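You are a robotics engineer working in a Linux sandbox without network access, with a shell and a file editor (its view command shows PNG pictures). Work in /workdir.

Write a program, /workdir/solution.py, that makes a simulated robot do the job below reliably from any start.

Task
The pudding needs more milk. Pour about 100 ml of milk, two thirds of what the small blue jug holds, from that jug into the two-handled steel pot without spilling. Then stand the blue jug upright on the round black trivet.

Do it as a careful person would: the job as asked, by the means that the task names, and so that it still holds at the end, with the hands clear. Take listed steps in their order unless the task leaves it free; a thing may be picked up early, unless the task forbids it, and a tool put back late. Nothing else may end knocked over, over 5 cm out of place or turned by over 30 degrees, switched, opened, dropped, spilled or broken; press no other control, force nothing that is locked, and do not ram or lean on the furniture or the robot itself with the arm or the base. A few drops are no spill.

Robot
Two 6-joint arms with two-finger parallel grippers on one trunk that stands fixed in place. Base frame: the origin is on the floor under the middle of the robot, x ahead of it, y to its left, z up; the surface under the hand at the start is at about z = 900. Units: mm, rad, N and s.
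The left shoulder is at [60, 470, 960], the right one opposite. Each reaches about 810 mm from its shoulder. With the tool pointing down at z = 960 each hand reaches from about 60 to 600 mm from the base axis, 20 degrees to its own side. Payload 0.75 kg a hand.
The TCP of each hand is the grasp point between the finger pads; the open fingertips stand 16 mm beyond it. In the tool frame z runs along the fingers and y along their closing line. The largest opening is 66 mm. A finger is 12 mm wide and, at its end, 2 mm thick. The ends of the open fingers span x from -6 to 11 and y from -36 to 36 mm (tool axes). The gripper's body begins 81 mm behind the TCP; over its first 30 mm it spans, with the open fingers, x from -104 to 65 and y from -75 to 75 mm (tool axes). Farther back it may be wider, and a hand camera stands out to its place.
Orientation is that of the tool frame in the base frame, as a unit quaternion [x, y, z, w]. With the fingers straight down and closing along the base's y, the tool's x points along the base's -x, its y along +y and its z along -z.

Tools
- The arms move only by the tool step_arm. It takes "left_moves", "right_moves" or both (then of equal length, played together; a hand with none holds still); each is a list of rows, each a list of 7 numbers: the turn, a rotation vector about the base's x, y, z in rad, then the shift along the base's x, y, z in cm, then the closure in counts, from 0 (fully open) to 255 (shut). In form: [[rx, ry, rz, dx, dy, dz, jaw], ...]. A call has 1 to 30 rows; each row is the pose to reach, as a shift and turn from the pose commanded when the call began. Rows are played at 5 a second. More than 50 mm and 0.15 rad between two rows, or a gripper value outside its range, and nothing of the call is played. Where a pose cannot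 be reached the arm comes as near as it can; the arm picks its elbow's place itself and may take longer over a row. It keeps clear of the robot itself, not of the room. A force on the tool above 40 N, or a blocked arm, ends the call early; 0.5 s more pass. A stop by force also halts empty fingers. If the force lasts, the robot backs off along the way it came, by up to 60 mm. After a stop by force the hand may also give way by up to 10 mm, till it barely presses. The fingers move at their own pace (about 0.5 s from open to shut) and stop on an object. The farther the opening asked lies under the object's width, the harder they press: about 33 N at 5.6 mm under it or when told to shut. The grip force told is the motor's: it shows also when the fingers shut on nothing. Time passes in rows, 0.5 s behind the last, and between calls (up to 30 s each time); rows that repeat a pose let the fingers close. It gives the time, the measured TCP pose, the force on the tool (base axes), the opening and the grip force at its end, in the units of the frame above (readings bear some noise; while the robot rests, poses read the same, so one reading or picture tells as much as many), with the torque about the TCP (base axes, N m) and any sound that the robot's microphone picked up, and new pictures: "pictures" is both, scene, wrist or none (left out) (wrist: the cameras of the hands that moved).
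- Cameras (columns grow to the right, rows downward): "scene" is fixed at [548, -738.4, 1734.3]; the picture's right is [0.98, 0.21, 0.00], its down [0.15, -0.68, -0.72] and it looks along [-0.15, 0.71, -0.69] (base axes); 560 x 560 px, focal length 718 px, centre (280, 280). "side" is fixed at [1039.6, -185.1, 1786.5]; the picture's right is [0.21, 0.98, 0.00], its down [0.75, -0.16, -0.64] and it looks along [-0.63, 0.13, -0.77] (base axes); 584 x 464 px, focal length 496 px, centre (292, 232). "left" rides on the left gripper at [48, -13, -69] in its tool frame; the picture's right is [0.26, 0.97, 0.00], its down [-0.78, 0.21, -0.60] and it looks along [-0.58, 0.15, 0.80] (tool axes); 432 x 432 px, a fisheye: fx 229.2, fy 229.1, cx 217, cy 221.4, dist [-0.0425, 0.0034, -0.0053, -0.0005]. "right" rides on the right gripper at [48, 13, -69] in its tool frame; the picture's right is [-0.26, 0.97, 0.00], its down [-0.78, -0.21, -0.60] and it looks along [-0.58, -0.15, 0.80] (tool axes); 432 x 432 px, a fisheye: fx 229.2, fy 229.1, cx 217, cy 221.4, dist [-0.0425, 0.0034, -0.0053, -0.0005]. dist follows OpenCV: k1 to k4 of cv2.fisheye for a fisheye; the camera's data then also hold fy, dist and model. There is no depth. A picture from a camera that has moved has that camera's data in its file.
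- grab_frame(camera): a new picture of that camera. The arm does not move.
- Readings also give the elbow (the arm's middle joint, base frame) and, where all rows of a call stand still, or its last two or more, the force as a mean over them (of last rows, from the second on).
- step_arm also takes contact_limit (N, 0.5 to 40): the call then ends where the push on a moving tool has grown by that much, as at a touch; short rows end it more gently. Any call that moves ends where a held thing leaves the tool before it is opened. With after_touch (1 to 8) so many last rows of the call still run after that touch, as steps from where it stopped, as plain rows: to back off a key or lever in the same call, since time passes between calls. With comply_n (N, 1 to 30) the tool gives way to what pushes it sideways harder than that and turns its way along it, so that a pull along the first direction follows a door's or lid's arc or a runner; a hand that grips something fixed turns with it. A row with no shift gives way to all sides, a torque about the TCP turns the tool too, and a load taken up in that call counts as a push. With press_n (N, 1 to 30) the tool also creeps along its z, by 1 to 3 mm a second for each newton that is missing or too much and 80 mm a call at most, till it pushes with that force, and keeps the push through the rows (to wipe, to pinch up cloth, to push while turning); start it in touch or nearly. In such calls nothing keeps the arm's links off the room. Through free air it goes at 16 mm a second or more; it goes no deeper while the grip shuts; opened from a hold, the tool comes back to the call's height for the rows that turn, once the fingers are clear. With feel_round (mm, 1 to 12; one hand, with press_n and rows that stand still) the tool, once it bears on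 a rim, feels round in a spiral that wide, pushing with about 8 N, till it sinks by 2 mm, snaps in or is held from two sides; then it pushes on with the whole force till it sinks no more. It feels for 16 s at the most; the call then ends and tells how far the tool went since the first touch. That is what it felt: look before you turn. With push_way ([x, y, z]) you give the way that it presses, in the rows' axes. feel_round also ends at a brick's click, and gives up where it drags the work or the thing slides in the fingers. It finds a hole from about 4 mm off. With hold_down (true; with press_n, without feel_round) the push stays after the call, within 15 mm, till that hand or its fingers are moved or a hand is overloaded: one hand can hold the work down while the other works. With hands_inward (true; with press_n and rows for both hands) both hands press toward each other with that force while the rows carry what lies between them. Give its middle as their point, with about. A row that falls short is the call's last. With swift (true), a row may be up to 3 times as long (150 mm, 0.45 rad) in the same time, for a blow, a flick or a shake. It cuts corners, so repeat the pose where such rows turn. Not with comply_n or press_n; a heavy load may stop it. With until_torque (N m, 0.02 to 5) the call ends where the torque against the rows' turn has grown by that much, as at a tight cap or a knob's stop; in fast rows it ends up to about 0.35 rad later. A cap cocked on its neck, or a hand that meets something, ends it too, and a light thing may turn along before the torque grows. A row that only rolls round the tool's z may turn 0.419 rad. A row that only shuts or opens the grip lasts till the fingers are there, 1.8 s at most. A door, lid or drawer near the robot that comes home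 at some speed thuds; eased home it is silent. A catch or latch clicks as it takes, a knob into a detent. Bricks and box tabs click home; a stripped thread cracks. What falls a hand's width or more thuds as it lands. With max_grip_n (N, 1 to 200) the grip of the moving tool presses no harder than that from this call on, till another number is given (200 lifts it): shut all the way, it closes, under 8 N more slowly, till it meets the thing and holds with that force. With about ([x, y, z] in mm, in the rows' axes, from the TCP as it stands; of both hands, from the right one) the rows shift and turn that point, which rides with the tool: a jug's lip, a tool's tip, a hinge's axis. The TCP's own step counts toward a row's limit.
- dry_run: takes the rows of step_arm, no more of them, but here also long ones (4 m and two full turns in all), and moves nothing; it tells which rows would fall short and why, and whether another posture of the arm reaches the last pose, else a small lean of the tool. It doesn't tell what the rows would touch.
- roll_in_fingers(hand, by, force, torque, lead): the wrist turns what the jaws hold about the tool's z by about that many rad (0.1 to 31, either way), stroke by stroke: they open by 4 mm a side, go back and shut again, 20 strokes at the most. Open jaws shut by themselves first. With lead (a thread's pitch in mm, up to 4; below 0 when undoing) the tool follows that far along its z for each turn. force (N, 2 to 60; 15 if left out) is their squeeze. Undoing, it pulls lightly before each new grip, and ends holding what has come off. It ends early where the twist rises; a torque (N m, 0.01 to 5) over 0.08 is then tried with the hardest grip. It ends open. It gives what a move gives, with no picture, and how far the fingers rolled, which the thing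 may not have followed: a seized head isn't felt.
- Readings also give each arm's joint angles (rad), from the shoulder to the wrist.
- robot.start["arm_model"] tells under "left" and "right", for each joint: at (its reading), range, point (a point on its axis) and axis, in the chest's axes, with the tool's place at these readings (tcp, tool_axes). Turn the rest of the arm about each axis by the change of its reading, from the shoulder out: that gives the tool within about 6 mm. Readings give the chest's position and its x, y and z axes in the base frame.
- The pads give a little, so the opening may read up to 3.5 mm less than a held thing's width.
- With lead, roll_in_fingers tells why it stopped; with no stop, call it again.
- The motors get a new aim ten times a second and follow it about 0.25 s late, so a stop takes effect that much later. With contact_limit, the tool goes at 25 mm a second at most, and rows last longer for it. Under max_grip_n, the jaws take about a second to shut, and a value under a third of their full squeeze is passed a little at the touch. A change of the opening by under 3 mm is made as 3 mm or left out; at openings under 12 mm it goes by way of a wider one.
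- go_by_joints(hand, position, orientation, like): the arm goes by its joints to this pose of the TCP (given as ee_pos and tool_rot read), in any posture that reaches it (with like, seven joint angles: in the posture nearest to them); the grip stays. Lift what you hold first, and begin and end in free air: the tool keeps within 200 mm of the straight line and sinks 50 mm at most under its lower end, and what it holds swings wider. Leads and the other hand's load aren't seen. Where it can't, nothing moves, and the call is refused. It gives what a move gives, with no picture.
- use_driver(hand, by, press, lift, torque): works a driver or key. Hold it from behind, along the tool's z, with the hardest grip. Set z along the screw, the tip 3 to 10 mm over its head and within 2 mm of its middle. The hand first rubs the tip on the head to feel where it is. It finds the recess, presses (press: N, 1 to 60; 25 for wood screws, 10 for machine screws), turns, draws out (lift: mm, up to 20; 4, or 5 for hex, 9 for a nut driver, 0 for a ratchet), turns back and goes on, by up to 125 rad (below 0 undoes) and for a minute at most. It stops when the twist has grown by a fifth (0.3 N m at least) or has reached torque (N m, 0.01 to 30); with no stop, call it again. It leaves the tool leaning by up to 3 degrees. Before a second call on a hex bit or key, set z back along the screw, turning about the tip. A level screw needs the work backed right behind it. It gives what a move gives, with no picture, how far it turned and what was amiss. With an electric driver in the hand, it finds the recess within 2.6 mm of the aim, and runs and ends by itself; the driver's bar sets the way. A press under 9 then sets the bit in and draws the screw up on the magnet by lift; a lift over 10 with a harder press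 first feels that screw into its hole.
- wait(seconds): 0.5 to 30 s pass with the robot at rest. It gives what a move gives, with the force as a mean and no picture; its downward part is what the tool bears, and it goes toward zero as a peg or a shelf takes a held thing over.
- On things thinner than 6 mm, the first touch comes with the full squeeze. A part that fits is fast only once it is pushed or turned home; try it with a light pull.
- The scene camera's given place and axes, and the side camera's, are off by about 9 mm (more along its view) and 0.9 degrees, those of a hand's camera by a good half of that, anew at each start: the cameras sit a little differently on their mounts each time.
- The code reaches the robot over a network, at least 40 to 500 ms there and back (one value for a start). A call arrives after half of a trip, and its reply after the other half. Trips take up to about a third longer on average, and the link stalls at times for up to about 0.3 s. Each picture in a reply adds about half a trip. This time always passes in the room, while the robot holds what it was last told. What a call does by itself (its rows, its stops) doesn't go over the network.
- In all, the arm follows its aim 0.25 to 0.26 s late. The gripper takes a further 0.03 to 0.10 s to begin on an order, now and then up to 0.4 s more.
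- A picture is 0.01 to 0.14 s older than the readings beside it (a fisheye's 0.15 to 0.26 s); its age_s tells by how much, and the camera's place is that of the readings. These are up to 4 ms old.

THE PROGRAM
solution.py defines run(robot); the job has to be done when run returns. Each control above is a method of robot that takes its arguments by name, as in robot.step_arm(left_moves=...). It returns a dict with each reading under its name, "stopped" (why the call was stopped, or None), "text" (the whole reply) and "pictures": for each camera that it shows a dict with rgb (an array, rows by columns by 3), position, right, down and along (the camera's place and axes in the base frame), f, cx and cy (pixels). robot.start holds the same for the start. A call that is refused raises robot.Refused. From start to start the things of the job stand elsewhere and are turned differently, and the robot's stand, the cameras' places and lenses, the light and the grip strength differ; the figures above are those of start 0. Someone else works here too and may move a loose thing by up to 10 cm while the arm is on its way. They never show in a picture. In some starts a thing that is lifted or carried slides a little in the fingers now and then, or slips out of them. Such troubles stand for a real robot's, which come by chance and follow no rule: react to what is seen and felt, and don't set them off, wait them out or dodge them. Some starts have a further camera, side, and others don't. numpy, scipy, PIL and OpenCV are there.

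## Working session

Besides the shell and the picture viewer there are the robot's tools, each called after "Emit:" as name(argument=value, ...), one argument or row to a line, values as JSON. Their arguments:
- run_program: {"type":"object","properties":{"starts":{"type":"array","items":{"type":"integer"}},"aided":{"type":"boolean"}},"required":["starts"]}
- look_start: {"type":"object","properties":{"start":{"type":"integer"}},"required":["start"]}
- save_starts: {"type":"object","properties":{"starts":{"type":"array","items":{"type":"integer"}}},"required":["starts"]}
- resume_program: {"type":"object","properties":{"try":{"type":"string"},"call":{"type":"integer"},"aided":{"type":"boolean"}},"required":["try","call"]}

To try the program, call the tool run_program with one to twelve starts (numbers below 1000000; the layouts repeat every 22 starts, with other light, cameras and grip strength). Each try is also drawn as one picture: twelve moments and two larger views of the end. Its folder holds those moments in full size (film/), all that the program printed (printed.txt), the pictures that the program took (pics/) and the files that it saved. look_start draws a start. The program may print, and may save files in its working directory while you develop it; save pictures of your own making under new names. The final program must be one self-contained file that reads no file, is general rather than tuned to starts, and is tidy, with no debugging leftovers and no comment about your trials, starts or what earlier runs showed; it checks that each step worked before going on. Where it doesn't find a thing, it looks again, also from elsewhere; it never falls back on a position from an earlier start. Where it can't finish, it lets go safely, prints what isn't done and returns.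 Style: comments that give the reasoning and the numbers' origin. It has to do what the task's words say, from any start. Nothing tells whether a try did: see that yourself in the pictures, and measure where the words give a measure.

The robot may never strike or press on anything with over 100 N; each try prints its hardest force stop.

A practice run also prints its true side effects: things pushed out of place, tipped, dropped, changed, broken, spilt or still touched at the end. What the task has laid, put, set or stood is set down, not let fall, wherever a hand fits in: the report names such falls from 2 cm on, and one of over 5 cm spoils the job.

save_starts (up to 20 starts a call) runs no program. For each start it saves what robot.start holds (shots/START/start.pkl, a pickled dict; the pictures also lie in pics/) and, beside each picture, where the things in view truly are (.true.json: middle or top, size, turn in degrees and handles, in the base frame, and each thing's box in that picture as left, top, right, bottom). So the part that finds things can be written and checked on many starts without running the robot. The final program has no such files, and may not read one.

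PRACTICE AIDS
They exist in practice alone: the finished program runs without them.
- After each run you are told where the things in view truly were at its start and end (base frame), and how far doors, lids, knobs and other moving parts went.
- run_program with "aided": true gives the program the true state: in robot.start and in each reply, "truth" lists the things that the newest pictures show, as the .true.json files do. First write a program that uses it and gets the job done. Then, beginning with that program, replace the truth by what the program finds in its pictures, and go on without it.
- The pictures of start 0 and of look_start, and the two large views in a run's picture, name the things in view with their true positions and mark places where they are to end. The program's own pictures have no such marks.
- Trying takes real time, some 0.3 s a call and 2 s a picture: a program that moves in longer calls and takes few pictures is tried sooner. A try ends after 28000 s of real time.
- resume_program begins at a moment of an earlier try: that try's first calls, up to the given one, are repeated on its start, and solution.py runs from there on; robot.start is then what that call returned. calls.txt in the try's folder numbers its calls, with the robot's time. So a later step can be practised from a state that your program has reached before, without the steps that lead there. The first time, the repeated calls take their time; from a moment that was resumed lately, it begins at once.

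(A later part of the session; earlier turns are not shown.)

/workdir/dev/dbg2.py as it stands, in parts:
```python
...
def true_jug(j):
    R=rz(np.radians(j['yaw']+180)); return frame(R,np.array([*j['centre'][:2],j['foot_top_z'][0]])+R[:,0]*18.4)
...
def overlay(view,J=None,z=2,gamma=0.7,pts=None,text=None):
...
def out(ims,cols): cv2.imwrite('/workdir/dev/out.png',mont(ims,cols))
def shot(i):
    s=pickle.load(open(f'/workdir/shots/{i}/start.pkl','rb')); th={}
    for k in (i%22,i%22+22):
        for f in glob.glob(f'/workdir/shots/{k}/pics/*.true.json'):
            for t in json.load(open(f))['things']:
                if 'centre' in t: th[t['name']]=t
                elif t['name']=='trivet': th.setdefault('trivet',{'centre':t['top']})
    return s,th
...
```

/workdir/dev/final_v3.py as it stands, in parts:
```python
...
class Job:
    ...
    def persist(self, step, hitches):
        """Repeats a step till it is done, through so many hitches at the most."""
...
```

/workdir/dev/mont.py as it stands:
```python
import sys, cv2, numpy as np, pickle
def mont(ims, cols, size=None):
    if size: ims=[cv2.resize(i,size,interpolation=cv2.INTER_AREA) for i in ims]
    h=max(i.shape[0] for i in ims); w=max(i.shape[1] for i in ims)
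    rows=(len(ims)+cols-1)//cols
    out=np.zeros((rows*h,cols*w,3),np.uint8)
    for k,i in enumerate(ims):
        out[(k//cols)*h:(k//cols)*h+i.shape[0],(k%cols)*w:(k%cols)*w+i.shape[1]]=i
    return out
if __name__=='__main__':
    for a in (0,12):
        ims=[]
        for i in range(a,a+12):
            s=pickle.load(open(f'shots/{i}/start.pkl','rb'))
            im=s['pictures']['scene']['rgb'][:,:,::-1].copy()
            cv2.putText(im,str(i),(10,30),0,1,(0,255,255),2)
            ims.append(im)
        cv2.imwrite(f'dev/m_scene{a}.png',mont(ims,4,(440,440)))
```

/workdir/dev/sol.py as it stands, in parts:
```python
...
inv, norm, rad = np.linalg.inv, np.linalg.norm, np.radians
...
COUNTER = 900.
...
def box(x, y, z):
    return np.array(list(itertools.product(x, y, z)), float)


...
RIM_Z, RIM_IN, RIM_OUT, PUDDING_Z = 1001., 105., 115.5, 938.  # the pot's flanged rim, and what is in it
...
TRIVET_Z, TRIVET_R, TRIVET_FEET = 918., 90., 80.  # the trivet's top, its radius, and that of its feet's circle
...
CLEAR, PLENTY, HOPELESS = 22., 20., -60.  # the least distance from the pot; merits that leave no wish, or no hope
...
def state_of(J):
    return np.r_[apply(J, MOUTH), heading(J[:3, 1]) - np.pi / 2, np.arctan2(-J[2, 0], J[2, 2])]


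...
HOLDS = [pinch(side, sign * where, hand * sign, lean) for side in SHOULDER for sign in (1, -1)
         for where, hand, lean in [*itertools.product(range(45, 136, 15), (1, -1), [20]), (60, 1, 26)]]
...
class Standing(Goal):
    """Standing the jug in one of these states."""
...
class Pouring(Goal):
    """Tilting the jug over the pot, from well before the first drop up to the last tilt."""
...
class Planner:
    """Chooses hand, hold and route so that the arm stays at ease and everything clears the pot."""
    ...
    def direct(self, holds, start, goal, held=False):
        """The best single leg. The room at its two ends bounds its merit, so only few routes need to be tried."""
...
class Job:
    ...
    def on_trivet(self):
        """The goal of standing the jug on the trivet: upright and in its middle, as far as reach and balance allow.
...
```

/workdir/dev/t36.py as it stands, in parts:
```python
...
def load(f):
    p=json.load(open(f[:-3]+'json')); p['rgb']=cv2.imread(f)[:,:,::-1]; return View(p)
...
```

```bash
cd /workdir/dev && cat p1_base.py | sed -n 1,476p
```

```text
"""Pours 100 ml of milk from the blue jug into the steel pot and stands the jug on the trivet.

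The jaws (66 mm) hardly span the jug, and it swivels when held by neck or handle, so a hand pinches its
wall, one finger inside and well above the milk. The amount follows from the jug's tilt. The arms misread
that by several degrees, so the idle hand's camera measures it against the kitchen's straight edges.
Where no one grip reaches both the jug and its goal, the jug is stood on the counter in between and
gripped anew.

Lengths are in mm, angles in rad, poses are 4 x 4 matrices. The jug's frame has its origin in the middle
of the foot, z up and x toward the spout.
"""
import copy
import itertools
from collections import namedtuple

import cv2
import numpy as np
from scipy.interpolate import CubicSpline
from scipy.ndimage import map_coordinates
from scipy.spatial.transform import Rotation

inv, norm, rad = np.linalg.inv, np.linalg.norm, np.radians
UP = np.array([0., 0., 1.])
FLAT = np.array([1., 1., 0.])
COUNTER = 900.
AREA = (180, 800), (-350, 480)  # x and y of the part of the counter that the arms can work on


class Hitch(Exception):
    """A step did not work as planned; looking again and planning anew may mend it."""


class Stuck(Exception):
    """The job cannot be finished."""


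# ------------------------------------------------------------------------------------------------ poses
def spin(a, i, j):
    a = np.asarray(a, float)
    R = np.zeros(a.shape + (3, 3)) + np.eye(3)
    R[..., i, i] = R[..., j, j] = np.cos(a)
    R[..., j, i], R[..., i, j] = np.sin(a), -np.sin(a)
    return R


def rx(a):
    return spin(a, 1, 2)


def ry(a):
    return spin(a, 2, 0)


def rz(a):
    return spin(a, 0, 1)


def turn(v):
    return cv2.Rodrigues(np.asarray(v, float))[0]


def frame(R=np.eye(3), p=(0, 0, 0)):
    M = np.zeros(np.broadcast_shapes(R.shape[:-2], np.shape(p)[:-1]) + (4, 4))
    M[..., :3, :3], M[..., :3, 3], M[..., 3, 3] = R, p, 1
    return M


def shifted(M, d):
    return frame(M[..., :3, :3], M[..., :3, 3] + d)


def backed(M, d):
    """The tool's pose drawn back along the fingers."""
    return M @ frame(p=[0, 0, -d])


def apply(M, X):
    """Points given in the frame M, in the frame that M is given in; of many frames, all the points of each."""
    origin = M[:3, 3] if M.ndim == 2 else M[..., None, :3, 3]
    return np.asarray(X, float) @ np.swapaxes(M[..., :3, :3], -1, -2) + origin


def pivoted(M, R, point):
    return frame(R, point - R @ point) @ M


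def rotvec(A, B):
    return Rotation.from_matrix(B[:3, :3] @ A[:3, :3].T).as_rotvec()


def gap(A, B):
    return norm(A[:3, 3] - B[:3, 3])


def blend(A, B, t):
    return frame(turn(t * rotvec(A, B)) @ A[:3, :3], (1 - t) * A[:3, 3] + t * B[:3, 3])


def tilt(J):
    return np.arccos(np.clip(J[2, 2], -1, 1))


def heading(v):
    return np.arctan2(v[..., 1], v[..., 0])


def level(a):
    return np.stack([np.cos(a), np.sin(a), 0 * a], -1)


def wrap(a):
    return (a + np.pi) % (2 * np.pi) - np.pi


def unit(v):
    return v / norm(v, axis=-1, keepdims=True)


def box(x, y, z):
    return np.array(list(itertools.product(x, y, z)), float)


# ------------------------------------------------------------------------------------------------- arms
# Links and joint ranges as robot.start["arm_model"] gives them. The upper arm has a 60 mm crank.
UPPER, CRANK, FORE, HAND = np.hypot(300, 60), np.arctan2(60, 300), 300., 200.
SHOULDER = {'left': np.array([60., 470., 960.]), 'right': np.array([60., -470., 960.])}
SENSE = {'left': -1, 'right': 1}
LOW = np.array([-2.96, -1.81, 0.04, -2.96, -1.83, -2.96])
HIGH = np.array([2.96, 1.22, 3.10, 2.96, 2.19, 2.96])
STICK = np.array([3, 15, 6, 4.5, 5.5, 4]) * 1e-3  # measured: how far friction leaves each joint behind its aim
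# The wrist can get 606 mm from the shoulder, but from here on the elbow's friction reads as 30 N and more,
# close to the 40 N that stop the arm.
REACH = 565.
OPEN, AJAR, SHUT = 0, 150, 255  # jaw counts; ajar is 27 mm, 12 mm to either side of the jug's wall
# Corners of the hand in the tool frame, as the pictures show it: finger rail, camera, motor block and wrist.
HAND_HULL = np.r_[box((-30, 35), (-75, 0, 75), (-100, -70)), box((40, 65), (-25, 25), (-88, -62)),
                  box((-104, -40), (-25, 25), (-140, -95)), box((-35, 35), (-35, 35), (-230, -130))]
OPEN_HULL = np.r_[HAND_HULL, box((-6, 11), (-36, 36), (16,))]
ALOFT = 1050.  # an empty hand travels 3 cm above the tallest thing near it, the jug on the trivet


def nearest(place):
    return min(SHOULDER, key=lambda side: norm(SHOULDER[side] - place))


def forward(q, side):
    s = SENSE[side]
    Z = rz(s * q[0])
    F = Z @ ry(q[1] + q[2])
    R = F @ rz(s * q[3]) @ ry(q[4]) @ rz(s * q[5])
    return frame(R, SHOULDER[side] + UPPER * (Z @ ry(q[1] + CRANK))[:, 2] + FORE * F[:, 2] + HAND * R[:, 2])


def wrist(M, side):
    return M[..., :3, 3] - HAND * M[..., :3, 2] - SHOULDER[side]


def inverse(M, side):
    """Joint angles for one or many tool poses, with the elbow up and the wrist bent as at the start."""
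    s, w = SENSE[side], wrist(M, side)
    d, line = np.minimum(norm(w, axis=-1), UPPER + FORE - 1), np.arccos(unit(w)[..., 2])
    upper = line - np.arccos(np.clip((UPPER ** 2 + d * d - FORE ** 2) / (2 * UPPER * d), -1, 1))
    fore = line + np.arccos(np.clip((FORE ** 2 + d * d - UPPER ** 2) / (2 * FORE * d), -1, 1))
    Q = ry(-fore) @ rz(-heading(w)) @ M[..., :3, :3]
    return np.stack([s * heading(w), upper - CRANK, fore - upper + CRANK, s * heading(Q[..., 2]),
                     np.arccos(np.clip(Q[..., 2, 2], -1, 1)), s * np.arctan2(Q[..., 2, 1], -Q[..., 2, 0])], -1)


def ease(M, side):
    """The room that the arm has to spare at these tool poses, in mm; 0.1 rad count as 15 mm, a lack threefold.

    A wrist that is straight within 0.33 rad spins its two roll joints wildly, and a wrist folded with the
    camera block toward the forearm would bring the two together.
    """
    q = inverse(M, side)
    fold = 2.1 + 0.4 * np.minimum(np.cos(q[..., 5]), 0) - q[..., 4]
    joints = np.minimum(np.minimum(q - LOW, HIGH - q).min(-1) - 0.12, np.minimum(q[..., 4] - 0.33, fold))
    room = np.minimum(REACH - norm(wrist(M, side), axis=-1), 150 * joints)
    return np.where(room < 0, 3, 1) * room


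class Arm:
    """Moves one arm so that its readings, not just its orders, arrive where they should."""

    def __init__(self, robot, side):
        self.robot, self.side, self.reply, self.jaw = robot, side, robot.start, OPEN
        self.order = self.pose  # the pose that the robot was last told; rows count from it
        self.aim = self.joints
        self.way = np.zeros(6)  # the sense in which each joint moved last

    @property
    def joints(self):
        return np.delete(self.reply[self.side + '_joint angles'], 2)  # the third of the seven readings is fixed

    @property
    def pose(self):
        return forward(self.joints, self.side)

    @property
    def opening(self):
        return self.reply[self.side + '_gripper_width']

    def toward(self, place):
        """The heading from a place to this arm's shoulder."""
        return heading(SHOULDER[self.side] - place)

    def send(self, orders):
        rows = [[*rotvec(self.order, M), *(M[:3, 3] - self.order[:3, 3]) / 10, self.jaw] for M in orders]
        try:
            self.reply = self.robot.step_arm(**{self.side + '_moves': np.array(rows).tolist()}, pictures='none')
        except self.robot.Refused as refusal:
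            raise Hitch(f'a move was refused: {refusal}') from refusal
        if self.reply['stopped'] or 'out of reach' in self.reply['text']:
            self.order, self.way = self.pose, np.zeros(6)
            raise Hitch(self.reply['stopped'] or f'the {self.side} arm fell short of its way')
        self.order = orders[-1]

    def sag(self):
        """By how much the joints hang behind their orders, friction aside."""
        if abs(inverse(self.order, self.side) - self.joints).max() > 0.15:
            self.order = self.pose
        return inverse(self.order, self.side) - self.joints - STICK * self.way

    def lead(self, path, sag):
        """The orders that take the joints through path: ahead of it by the sag and by the friction."""
        q, orders = self.aim, []
        for goal in path:
            moving = abs(goal - q) > 1e-3
            self.way, q = np.where(moving, np.sign(goal - q), self.way), np.where(moving, goal, q)
            orders.append(forward(goal + sag + STICK * self.way, self.side))
        self.aim = path[-1]
        return orders

    def follow(self, path, rows=14):
        """Runs through joint angles, one set a row. The sag changes on the way, so it is read anew in between."""
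        for part in np.array_split(path, -(-len(path) // rows)):
            self.aim = self.joints
            orders = self.lead(part, self.sag())
            self.send(orders + orders[-1:])

    def trace(self, poses, step=12., twist=0.06):
        """Goes straight from pose to pose, by at most step and twist a row."""
        poses = [self.pose, *poses]
        along = np.cumsum([0] + [max(gap(A, B) / step, norm(rotvec(A, B)) / twist, 1e-3)
                                 for A, B in zip(poses, poses[1:])])
        at = np.interp(np.linspace(0, along[-1], int(along[-1]) + 2)[1:], along, np.arange(len(poses)))
        index = np.minimum(at.astype(int), len(poses) - 2)
        path = inverse(np.array([blend(poses[i], poses[i + 1], t - i) for i, t in zip(index, at)]), self.side)
        if abs(np.diff([self.joints, *path], axis=0)).max() > 1.:
            raise Hitch(f'the {self.side} wrist would have to flip')
        self.follow(path)

    def swing(self, M):
        """Takes the empty hand to a pose joint by joint, which needs no care for the wrist, arching if it would dip."""
        q0, q1, t = self.joints, inverse(M, self.side), np.linspace(0, 1, 21)[:, None]
        for arch in np.arange(0, 0.7, 0.05):
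            path = q0 + t * (q1 - q0) - arch * np.sin(np.pi * t) * np.eye(6)[1]
            poses = np.array([forward(q, self.side) for q in path])
            lowest = apply(poses, OPEN_HULL)[..., 2].min(1)
            if lowest.min() > min(lowest[0], lowest[-1], ALOFT) - 3:
                break
        rows = 20 * max(max(gap(A, B) / 24, norm(rotvec(A, B)) / 0.085) for A, B in zip(poses, poses[1:]))
        self.follow(CubicSpline(t[:, 0], path)(np.linspace(0, 1, int(rows) + 2)[1:]), rows=25)

    def settle(self, within):
        for _ in range(3):
            if gap(self.pose, forward(self.aim, self.side)) > within:
                self.follow(self.aim[None])

    def grip(self, jaw):
        self.jaw = jaw
        self.send([self.order] * 6)  # the fingers need 0.5 s and may begin 0.5 s late

    def touch_down(self, most):
        """Lowers the hand in 4 mm steps till it stops following, then takes the push off again.

        Friction drowns a light touch in the force reading. But the arm gives about 1 mm for each newton,
        so three steps of which it makes less than one mean that the load stands, under some 10 N.
        """
        start, sag, self.aim = self.pose, self.sag(), self.joints
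        heights = [start[2, 3]]
        for depth in np.arange(4, most, 4):
            self.send(self.lead([inverse(shifted(start, -depth * UP), self.side)], sag) * 2)
            heights.append(self.pose[2, 3])
            if len(heights) > 4 and heights[-4] - heights[-1] < 4:
                self.send([forward(self.joints + sag, self.side)] * 2)
                return
        raise Hitch('found nothing to stand the jug on')


# ---------------------------------------------------------------------------------------------- cameras
class View:
    """A picture with its camera. free is 1 where the picture shows the room rather than the robot."""

    def __init__(self, picture, pose=None):
        self.rgb = np.asarray(picture['rgb'])
        u, _, vt = np.linalg.svd(np.array([picture['right'], picture['down'], picture['along']], float).T)
        self.pose = frame(u @ vt, picture['position']) if pose is None else pose
        self.f = np.array([picture['f'], picture.get('fy', picture['f'])], float)
        self.c = np.array([picture['cx'], picture['cy']], float)
        self.k = np.r_[picture['dist'][::-1], 1.] if picture.get('model') == 'fisheye' else None
        self.soft = cv2.GaussianBlur(self.rgb.astype(np.float32), (0, 0), 0.7)
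        self.grey = np.log(self.soft.mean(2) + 10)  # as a logarithm, contrasts do not depend on the light
        self.blue = self.soft[..., 2] - self.soft[..., 0]
        self.free = np.ones(self.blue.shape, np.uint8)

    def at(self, pose):
        other = copy.copy(self)
        other.pose = pose
        return other

    def within(self, M):
        """The same view, given in the frame M."""
        return self.at(inv(M) @ self.pose)

    def without(self, mask):
        other = copy.copy(self)
        other.free = self.free & (mask == 0)
        return other

    @property
    def eye(self):
        return self.pose[:3, 3]

    def scale(self, X):
        """Pixels per mm at a place."""
        return self.f[0] / norm(X - self.eye)

    def project(self, X):
        Q = (np.asarray(X, float) - self.eye) @ self.pose[:3, :3]
        if self.k is None:
            return Q[..., :2] / np.maximum(Q[..., 2:], 1.) * self.f + self.c
        r = np.hypot(Q[..., :1], Q[..., 1:2]) + 1e-9
        t = np.arctan2(r, Q[..., 2:])
        return t * np.polyval(self.k, np.minimum(t, 1.3) ** 2) * Q[..., :2] / r * self.f + self.c

    def ray(self, uv):
        m = (np.asarray(uv, float) - self.c) / self.f
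        t = r = norm(m, axis=-1, keepdims=True) + 1e-9
        for _ in range(8):
            t = np.arctan(r) if self.k is None else r / np.polyval(self.k, np.minimum(t, 1.3) ** 2)
        return np.concatenate([np.sin(t) * m / r, np.cos(t)], -1) @ self.pose[:3, :3].T

    def on_plane(self, uv, z):
        d = self.ray(uv)
        return self.eye + d * (z - self.eye[2]) / np.minimum(d[..., 2:], -1e-6)

    def shows(self, uv):
        return map_coordinates(self.free, [uv[..., 1], uv[..., 0]], order=0) > 0


def sample(image, uv):
    return map_coordinates(image, [uv[..., 1], uv[..., 0]], order=1, mode='nearest')


def summit(values):
    """Where each row has its greatest value, to a fraction of an index, and that value."""
    i, k = np.arange(len(values)), np.argmax(values[:, 1:-1], 1) + 1
    a, b, c = values[i, k - 1], values[i, k], values[i, k + 1]
    return k + np.clip(0.5 * (a - c) / np.minimum(a - 2 * b + c, -1e-6), -1, 1), b


def steepest(image, uv, normal, reach):
    """Where along each normal the image falls fastest: the offset in pixels, and the fall over 2 pixels."""
    s = np.arange(-reach - 1.5, reach + 1.51, 0.5)
    profile = sample(image, uv[:, None] + s[None, :, None] * normal[:, None])
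    k, fall = summit(profile[:, :-4] - profile[:, 4:])
    return s[2] + 0.5 * k, fall


def improve(x, offsets, misses, weights, spread):
    """One Gauss-Newton step that moves offsets(x) by misses; spread says how far x may stray from 0."""
    here = offsets(x)
    D = np.stack([(offsets(x + 1e-4 * e) - here) / 1e-4 for e in np.eye(len(x))], 1)
    prior = 1 / np.array(spread, float) ** 2
    return x + np.linalg.solve(D.T @ (weights[:, None] * D) + np.diag(prior), D.T @ (weights * misses) - prior * x)


def straight_edges(view):
    """For each straight edge in the picture, the normal of its plane through the camera, and its length in pixels."""
    root = cv2.resize(np.sqrt(view.rgb.astype(np.float32).mean(2)), None, fx=2, fy=2, interpolation=cv2.INTER_CUBIC)
    detector = cv2.createLineSegmentDetector(cv2.LSD_REFINE_STD, 0.6, 0.8, 1.)
    ends = detector.detect(np.uint8(root.clip(0) * 255 / root.max()))[0]
    ends = np.zeros((0, 2, 2)) if ends is None else ends.reshape(-1, 2, 2) / 2 - 0.25
    inner, length = view.without(cv2.dilate(1 - view.free, np.ones((7, 7)))), norm(ends[:, 0] - ends[:, 1], axis=1)
    keep = (length > 8) & inner.shows(ends).all(1) & inner.shows(ends.mean(1))
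    rays = view.ray(ends[keep])
    return np.c_[unit(np.cross(rays[:, 0], rays[:, 1])), length[keep]]


def plumb(lines):
    """The turn that sets a view right: counter, tiles, hob and cartons are upright and square with the robot.

    The plane of an edge that runs along an axis holds that axis. Other edges lose weight as the tolerance
    shrinks from the arms' 5 degrees to what the edge's length allows.
    """
    R, length = np.eye(3), lines[:, 3:]
    for wide in (0.08, 0.06, 0.04, 0.03, 0.02, 0.01, 0.005, 0, 0, 0):
        miss, spread = lines[:, :3] @ R.T, np.sqrt(wide ** 2 + 0.006 ** 2 + length ** -3)
        weight = (length if wide > 0.015 else 1) / (spread + miss ** 2 / 4 / spread) ** 2
        weight = (weight * (abs(miss) < abs(miss).min(1, keepdims=True) + 0.01)).reshape(-1, 1)
        D = np.cross(miss[:, None], np.eye(3)).reshape(-1, 3)
        R = turn(-np.linalg.solve(D.T @ (weight * D) + 100 * np.eye(3), D.T @ (weight * miss.reshape(-1, 1)))) @ R
    return R


def nominal_mount(side):
    """A hand's camera in the tool frame, as the task gives it."""
    s = -SENSE[side]
    u, _, vt = np.linalg.svd(np.array([[0.2562 * s, 0.9666, 0], [-0.7755, 0.2058 * s, -0.597],
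                                       [-0.5772, 0.1527 * s, 0.8022]]).T)
    return frame(u @ vt, [47.8, -12.6 * s, -69.8])


# A finger in the tool frame, y counted outward from its pad, as measured in the hands' pictures:
# three straight edges of its outline, and its girth as z, least x, greatest x and thickness.
FINGER_EDGES = np.array([[[7.76, 3.68, 12.43], [16.17, 21.76, -29.45]],
                         [[-26.0, 6.47, -47.95], [-5.09, 0.7, 9.54]],
                         [[-3.27, 0.1, 14.06], [3.44, 0, 16.37]]])
FINGER_GIRTH = np.array([[-62, -30, 24, 36], [-44, -26, 24, 36], [-30, -21, 19, 24], [17, -7, 9, 5]], float)


def finger_outline(view):
    """Points on the outline of the open fingers and their outward normals in the picture."""
    X, N = [], []
    for s in (1, -1):
        for (a, b), n in zip(FINGER_EDGES, (14, 22, 5)):
            P = (np.linspace(a, b, n) + [0, 33, 0]) * [1, s, 1]
            t = unit(np.gradient(view.project(P), axis=0))
            X.append(P)
            N.append(s * np.stack([t[:, 1], -t[:, 0]], 1))
    return np.concatenate(X), np.concatenate(N)


def find_mount(pictures, side):
    """The camera's true place on the hand, from the dark, open fingers, and the share of their outline found.

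    Only the background differs between the pictures, so the brightest of them at each pixel shows the
    fingers best.
    """
    bright = np.max([cv2.GaussianBlur(np.asarray(p['rgb'], np.float32).mean(2), (0, 0), 0.6) for p in pictures], 0)
    root = cv2.GaussianBlur(np.sqrt(bright + 4), (0, 0), 0.6)
    home = nominal_mount(side)
    view = View(pictures[0], home)

    def mounted(x):
        return view.at(frame(turn(x[:3]) @ home[:3, :3], home[:3, 3] + x[3:]))

    X, N = finger_outline(view)
    shifts = box(*[np.arange(-18, 18.1, 1.5)] * 3)  # over three times the mount's stated error
    uv = view.project(X - shifts[:, None])
    outside, inside = sample(root, uv + 4 * N), sample(root, uv - 4 * N)
    score = (np.clip(outside - inside, -1, 3) - np.clip(inside - 9, 0, 2)).mean(1) - 0.001 * (shifts ** 2).sum(1)
    x = np.r_[0, 0, 0, shifts[score.argmax()]]
    for reach in (6, 5, 4, 3, 2, 2, 2):
        X, N = finger_outline(mounted(x))
        miss, rise = steepest(-bright, mounted(x).project(X), N, reach)
        x = improve(x, lambda x: (mounted(x).project(X) * N).sum(1), miss,
                    4 * (rise > 15) / (1 + (4 * miss / reach) ** 2) ** 2, [0.006] * 3 + [5] * 3)
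    return mounted(x).pose, ((abs(miss) < 0.7) & (rise > 15)).reshape(2, -1).mean(1).min()


def finger_mask(view, opening):
    """The pixels that the fingers cover, for a view given in their tool frame."""
    mask = np.zeros(view.blue.shape, np.uint8)
    z = np.linspace(-62, 17, 20)
    x0, x1, y = (np.interp(z, FINGER_GIRTH[:, 0], FINGER_GIRTH[:, k]) for k in (1, 2, 3))
    t = np.linspace(0, 1, 4)[:, None]
    P = np.concatenate([np.stack(np.broadcast_arrays(x, t * (y + 1) - 1 + opening / 2, z), -1) for x in (x0, x1)])
    for s in (1, -1):
        uv = view.project(P * [1, s, 1]).astype(np.int32)
        for k in range(len(z) - 1):
            cv2.fillConvexPoly(mask, cv2.convexHull(uv[:, k:k + 2].reshape(-1, 2)), 1)
    return mask
```

```bash
cd /workdir/dev && cat dbg2.py wrap.py; ls /workdir; ls /workdir/runs/038_start165 | head -20; ls /workdir/runs/038_start165/pics | head
```

```text
import pickle, sys, glob, json
sys.path.insert(0,'/workdir/dev')
from sol import *
from mont import mont
np.set_printoptions(suppress=True,precision=2,linewidth=170)
deg=np.degrees
def truth(r,name):
    t=[t for t in r.get('truth',[]) if t['name']==name and 'centre' in t]; return t[0] if t else None
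def true_jug(j):
    R=rz(np.radians(j['yaw']+180)); return frame(R,np.array([*j['centre'][:2],j['foot_top_z'][0]])+R[:,0]*18.4)
def show(M): return f"{M[:3,3].round(1)} {np.degrees(Rotation.from_matrix(M[:3,:3]).as_rotvec()).round(1)}"
def overlay(view,J=None,z=2,gamma=0.7,pts=None,text=None):
    im=(255*(view.rgb[:,:,::-1]/255.)**gamma).astype('uint8'); im=cv2.resize(im,None,fx=z,fy=z,interpolation=cv2.INTER_CUBIC)
    if J is not None:
        X,_=JUG.outline(view.within(J))
        for u in view.within(J).project(X): cv2.circle(im,tuple(np.round((u+.5)*z-.5).astype(int)),1 if z>2 else 0,(0,255,255),-1)
    if pts is not None:
        for u in view.project(np.asarray(pts).reshape(-1,3)): cv2.circle(im,tuple(np.round((u+.5)*z-.5).astype(int)),1 if z>1 else 0,(0,0,255),-1)
    if text is not None: cv2.putText(im,str(text),(5,22),0,0.7,(0,255,255),2)
    return im
def out(ims,cols): cv2.imwrite('/workdir/dev/out.png',mont(ims,cols))
def shot(i):
    s=pickle.load(open(f'/workdir/shots/{i}/start.pkl','rb')); th={}
    for k in (i%22,i%22+22):
        for f in glob.glob(f'/workdir/shots/{k}/pics/*.true.json'):
            for t in json.load(open(f))['things']:
                if 'centre' in t: th[t['name']]=t
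                elif t['name']=='trivet': th.setdefault('trivet',{'centre':t['top']})
    return s,th
def hview(pic,r,cam,m=None):
    m=shifted(nominal_mount(cam),[4,0,-7]) if m is None else m; v=View(pic,m); v=v.without(finger_mask(v,r[cam+'_gripper_width'])); return v.at(forward(np.delete(r[cam+'_joint angles'],2),cam)@m)
def shot_view(s,cam):
    return hview(s['pictures'][cam],s,cam) if cam in ('left','right') else View(s['pictures'][cam])
def circle(P,r,n=90): return apply(P,r*level(np.linspace(0,2*np.pi,n)))

def logged(run,by=None):
    L=pickle.load(open(f'/workdir/runs/{run}/log.pkl','rb')); res=[]
    for i,(k,a,r) in enumerate(L):
        if 'view' in r and (by is None or r.get('by') in by):
            pose,mount,op=r['view']; v=View(r['pictures'][a['camera']],mount)
            x,y=np.moveaxis((np.indices(v.free.shape)[::-1].T.swapaxes(0,1)-v.c)/v.f,-1,0)
            res.append((i,v.without(finger_mask(v,op)|(np.hypot(x,y)>1)|(y>0.63)).at(pose),r))
    return res
# dev wrapper: logs every call and the Job's steps
import sys, os, time, pickle, traceback; sys.path.insert(0,'/workdir/dev')
import sol
from dbg2 import *
class Spy:
    def __init__(s,robot):
        s._r=robot; s.start=robot.start; s.Refused=robot.Refused; s.log=[('start',{},robot.start)]; s.f=open('log.txt','a'); s.truth={}; s.t=0; s.fmax=0; s.note(robot.start)
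    def note(s,r):
        for t in r.get('truth',[]) or []:
            if 'centre' in t: s.truth[t['name']]=t
        s.t=r.get('time_s',s.t)
        for h in ('left','right'):
            if h+'_contact_force' in r: s.fmax=max(s.fmax,norm(r[h+'_contact_force']))
    def __getattr__(s,n):
        def call(*a,**k):
            r=getattr(s._r,n)(*a,**k); s.log.append((n,k,r)); s.note(r); return r
        return call
    def say(s,*a): print(len(s.log)-1,f'{s.t:.0f}s',*a,file=s.f,flush=True)
    def save(s): pickle.dump(s.log,open('log.pkl','wb'))
def brief(x):
    if isinstance(x,sol.Leg): return f"Leg({x.merit:.0f} {x.hold and x.hold.side} {x.hold and show(x.hold.grasp)} to {None if x.keys is None else x.keys[-1]})"
    if isinstance(x,tuple): return '('+', '.join(brief(y) for y in x)+')'
    if isinstance(x,np.ndarray) and x.shape==(4,4): return show(x)
    if isinstance(x,np.ndarray) and x.shape==(3,3): return str(deg(Rotation.from_matrix(x).as_rotvec()))
    if isinstance(x,np.ndarray) and x.size>8: return f'array{x.shape}'
    if isinstance(x,(float,np.floating)): return f'{x:.3f}'
    return str(x)
def run(robot):
    R=Spy(robot); jobs=[]; depth=[0]
    def tap(owner,name,extra=None,top=False):
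        f=getattr(owner,name)
        def g(*a,**k):
            depth[0]+=not isinstance(owner,type) and owner is sol
            try: r=f(*a,**k)
            except sol.Hitch as h: R.say('  !',name,h); raise
            finally: depth[0]-=not isinstance(owner,type) and owner is sol
            if depth[0]==0: R.say(name,brief(r),extra(*a) if extra else '')
            if name in ('look',): R.log[-1][2]['view']=(r.pose,a[0].mount,a[0].opening)
            return r
        setattr(owner,name,g)
    def tj(j=None):
        t=R.truth.get('milk jug'); return '' if t is None else f"| true {t['centre']} yaw {t.get('yaw')} tilt {t.get('tilt')}"
    def mine(j): 
        if j.jug is None: return 'no jug'
        f,R.fmax=R.fmax,0
        return f"mid {apply(j.jug,[-18.4,0,50]).round()} yaw {deg(heading(-j.jug[:3,0])):.0f} tilt {deg(tilt(j.jug)):.1f} {tj()} F{f:.0f}"
    for n in ('fit_jug','refind_jug','find_jug','plumb','find_pot','find_trivet','find_mount','milk_level','find_bare','find_ears'): tap(sol,n)
    tap(sol.Planner,'plan')
    tap(sol.Job,'sight',lambda j,*a: mine(j)); tap(sol.Job,'gauge'); tap(sol.Job,'check_milk',lambda j: f'full {j.full:.0f} left {j.left:.0f} misread {deg(j.misread):.1f}')
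    tap(sol.Job,'survey',lambda j: f"pot {j.pot} trivet {j.trivet} | {[R.truth.get(n,{}).get('centre') for n in ('steel pot','trivet')]}")
    tap(sol.Job,'check_hold',lambda j: f"{not j.slid} grasp {show(j.hold.grasp)} open {j.hand.opening} askew {deg(Rotation.from_matrix(j.hand.askew).as_rotvec())} {j.hand.offset} {mine(j)}")
    tap(sol.Job,'watch',lambda j,*w: f"deg {deg(state_of(j.jug)[4]):.1f} lip {(apply(j.jug,LIP)-j.pot).round()} askew {deg(Rotation.from_matrix(j.hand.askew).as_rotvec())} {j.hand.offset} {mine(j)}")
    tap(sol.Arm,'touch_down',lambda h,m: f"{h.pose[:3,3]} {h.reply[h.side+'_contact_force']}")
    tap(sol.Hand,'face',lambda h,*a: f"{h.side} {show(h.pose)} ease {ease(h.pose,h.side):.0f}")
    look=sol.Hand.look
    def look2(h,*a,**k):
        v=look(h,*a,**k); R.log[-1][2]['view']=(v.pose,h.mount,h.opening); R.log[-1][2]['by']=sys._getframe(1).f_code.co_name; return v
    sol.Hand.look=look2
    hook=globals().get('HOOK')
    if hook: hook(R)
    t0=time.process_time()
    try: sol.run(R)
    except Exception: R.say(traceback.format_exc()); raise
    finally: R.say('cpu',round(time.process_time()-t0)); R.save()
dev
pics
runs
shots
solution.py
start0
calls.txt
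film
film.png
log.pkl
log.txt
pics
printed.txt
solution.py
000_left.json
000_left.png
000_right.json
000_right.png
000_scene.json
000_scene.png
000_side.json
000_side.png
001_scene.json
001_scene.png
```

```bash
cd /workdir/dev && cat > t49.py <<'EOF'
# shows find_bare's results on the pictures of a run
from dbg2 import *
import final_v3 as S
class Replay:
    class Refused(Exception): pass
    def __init__(s,L): s.L=L; s.i=0; s.start=L[0][2]
    def __getattr__(s,n):
        def call(**k):
            s.i+=1; assert s.L[s.i][0]==n,(s.i,n); return s.L[s.i][2]
        return call
R=Replay(pickle.load(open(f'/workdir/runs/{sys.argv[1]}/log.pkl','rb'))); job=S.Job(R); fb=S.find_bare; ims=[]
def spy(view,J):
    b=fb(view,J); ims.append(cv2.resize(overlay(view,J,z=2,pts=b if len(b) else None,text=R.i),(800,int(800*view.free.shape[0]/view.free.shape[1]))))
    print(R.i,len(b),b.min(0) if len(b) else None,b.max(0) if len(b) else None, view.eye)
    if len(ims)>=4: raise SystemExit
    return b
S.find_bare=spy
try: job.persist(job.work,10)
except (AssertionError,SystemExit) as e: pass
out(ims,2)
EOF
python t49.py 038_start165
```

```text
5 1084 [ 306. -116.  900.] [918. 292. 900.] [ 113.1 -649.8 1727. ]
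8 1675 [ 336. -350.  900.] [918. 460. 900.] [ 217.31 -263.86 1205.83]
44 1903 [ 294. -470.  900.] [918. 298. 900.] [-155.8  470.  1728.4]
45 790 [ 306. -470.  900.] [ 456. -194.  900.] [ 113.1 -649.8 1727. ]
```

View /workdir/dev/out.png

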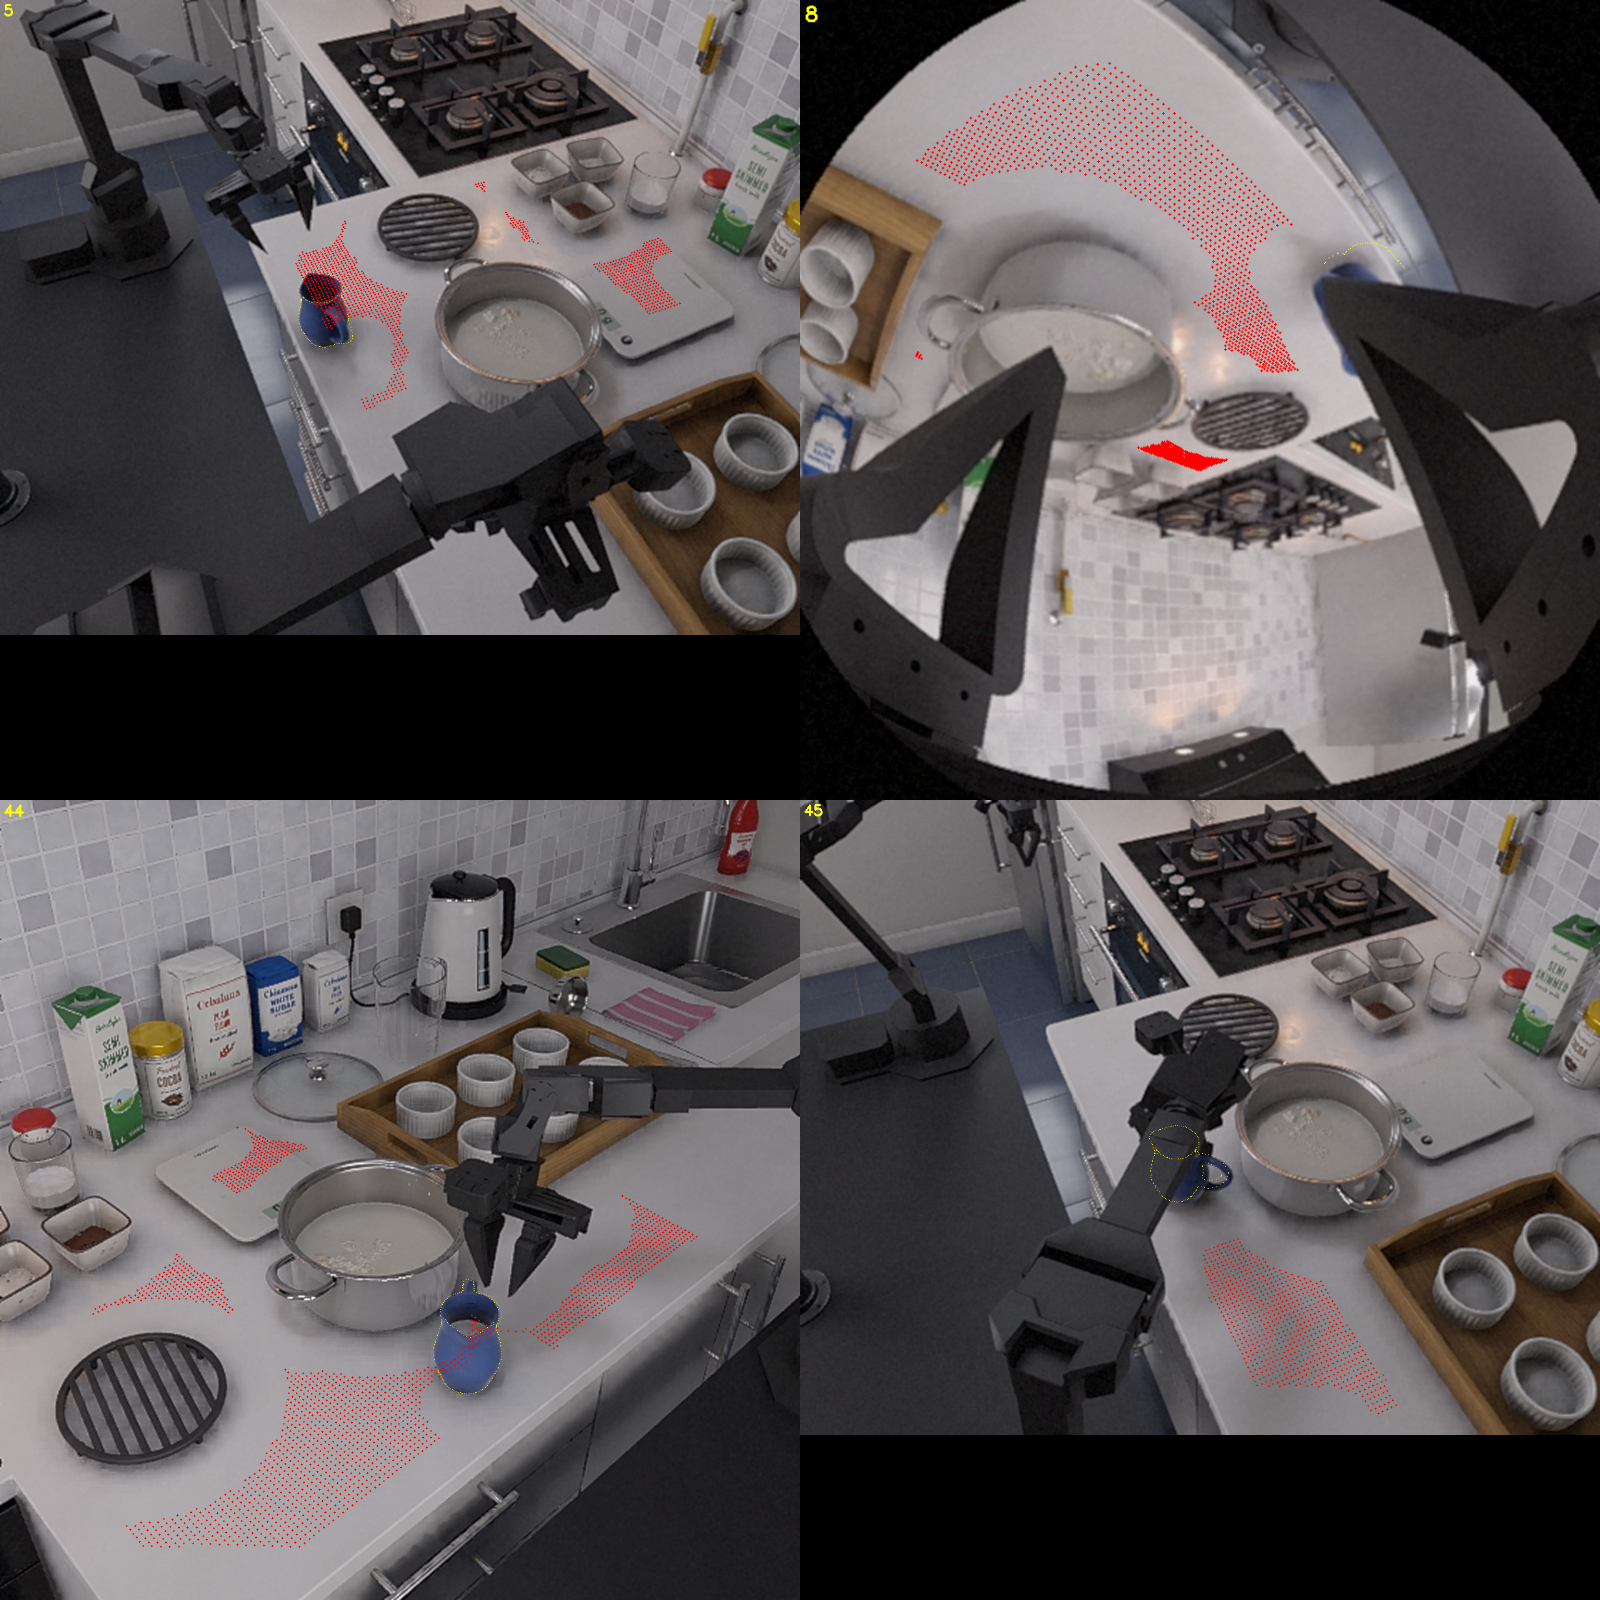

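```bash
cd /workdir/dev && nproc && cat > t50.py <<'EOF'
# planner over the layouts, with the jug at several headings: with and without the two-stop estimate
from dbg2 import *
import sol, time
from multiprocessing import Pool
def plan1(self, holds, start, goal, held):
    best = self.direct(holds, start, goal, held)
    if best.merit >= 0 or not len(self.stops): return best, True
    change, final, merit = PLENTY + 18, True, best.merit
    onward = np.array([self.direct(HOLDS, stop, goal).merit for stop in self.stops])-change
    for stop, rest in sorted(zip(self.stops, onward), key=lambda pair: -pair[1]):
        if PLENTY + rest > merit + 2:
            leg = self.direct(holds, start, Standing(stop[None]), held)
            if leg.merit + rest > merit: best, final, merit = leg, False, leg.merit + rest
    return best, final
def job(i):
    s,th=shot(i); Jt=true_jug(th['milk jug'])
    EDGE=745+max(t['centre'][1] for f in glob.glob(f'/workdir/shots/{i%22}/pics/*.true.json')+glob.glob(f'/workdir/shots/{i%22+22}/pics/*.true.json') for t in json.load(open(f))['things'] if t['name']=='ramekin')
    pot=np.r_[th['steel pot']['centre'][:2],RIM_Z]; tr=np.r_[th['trivet']['centre'][:2],TRIVET_Z]; ears=rad(th['steel pot']['yaw'])
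    j=Job.__new__(Job); j.trivet=tr; j.tips=[]; j.counter_ends=[EDGE-8]
    bare=box(np.arange(pot[0]-290+56,500,6),np.arange(-150,250,6),[COUNTER]); P=Planner(pot,ears,tr,bare); res=[]
    for name,f in (('two',Planner.plan),('one',plan1)):
        t0=time.time(); msg=f'{i:2} {name}'; st=state_of(Jt); holds=HOLDS; held=False
        for goal in (Pouring(pot,rad(54),rad(73)),j.on_trivet()):
            for n in range(5):
                leg,final=f(P,holds,st,goal,held)
                if leg.hold is None: msg+=' NONE'; break
                msg+=f" {leg.hold.side[0]}{leg.merit:.0f}"+(' |' if final else '')
                if final: st=leg.keys[0]; holds=[leg.hold._replace(cost=0)]; held=True; break
                st=leg.keys[-1]; holds=HOLDS; held=False
        res.append(f'{msg:45} {time.time()-t0:.0f}s')
    return '   '.join(res)
if __name__=='__main__':
    with Pool(4) as p:
        for r in p.imap(job,range(22)): print(r,flush=True)
EOF
OMP_NUM_THREADS=1 timeout 560 python t50.py
```

```text
2
 0 two l19 r20 | r20 l14 |                    4s    0 one l19 r20 | r20 l14 |                    4s
 1 two l20 r19 | r17 l13 |                    7s    1 one l20 r19 | r17 l13 |                    8s
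 2 two r10 | r14 l15 |                        4s    2 one r10 | r14 l15 |                        4s
 3 two l20 r19 | r18 l17 |                    6s    3 one l20 r19 | r18 l17 |                    6s
 4 two l19 r19 | r17 l17 |                    8s    4 one l19 r19 | r17 l17 |                    8s
 5 two l11 | l10 |                            0s    5 one l11 | l10 |                            0s
 6 two l18 r19 | r17 l4 |                     7s    6 one l18 r19 | r17 l4 |                     7s
 7 two l17 l17 r20 | r20 l19 l-33 |           11s    7 one l-55 r20 r20 | r3 l-37 |               8s
 8 two r20 r14 | r14 l17 |                    17s    8 one r20 r14 | r14 l17 |                    17s
 9 two l0 | l-13 |                            3s    9 one l0 | l-13 |                            4s
10 two l11 | l20 |                            0s   10 one l11 | l20 |                            0s
11 two l16 r12 | r14 l17 |                    19s   11 one l16 r12 | r14 l17 |                    18s
12 two l16 r18 | r16 l4 |                     10s   12 one l16 r18 | r16 l4 |                     9s
13 two l13 r20 | r4 l-23 |                    6s   13 one l13 r20 | r4 l-23 |                    6s
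14 two l16 r12 | r15 l15 |                    19s   14 one l16 r12 | r15 l15 |                    18s
15 two l11 | l15 |                            0s   15 one l11 | l15 |                            0s
16 two l15 r14 | r15 l16 |                    17s   16 one l15 r14 | r15 l16 |                    16s
17 two l20 r19 | r17 l14 |                    8s   17 one l20 r19 | r17 l14 |                    7s
18 two l19 l-6 | l-16 |                       8s   18 one l19 l-6 | l-16 |                       8s
19 two l20 r19 | r19 l20 |                    7s   19 one l20 r19 | r19 l20 |                    7s
20 two l20 r14 | r15 l5 |                     12s   20 one l20 r14 | r15 l5 |                     8s
21 two l16 r17 | r17 l14 |                    5s   21 one l16 r17 | r17 l14 |                    4s
```

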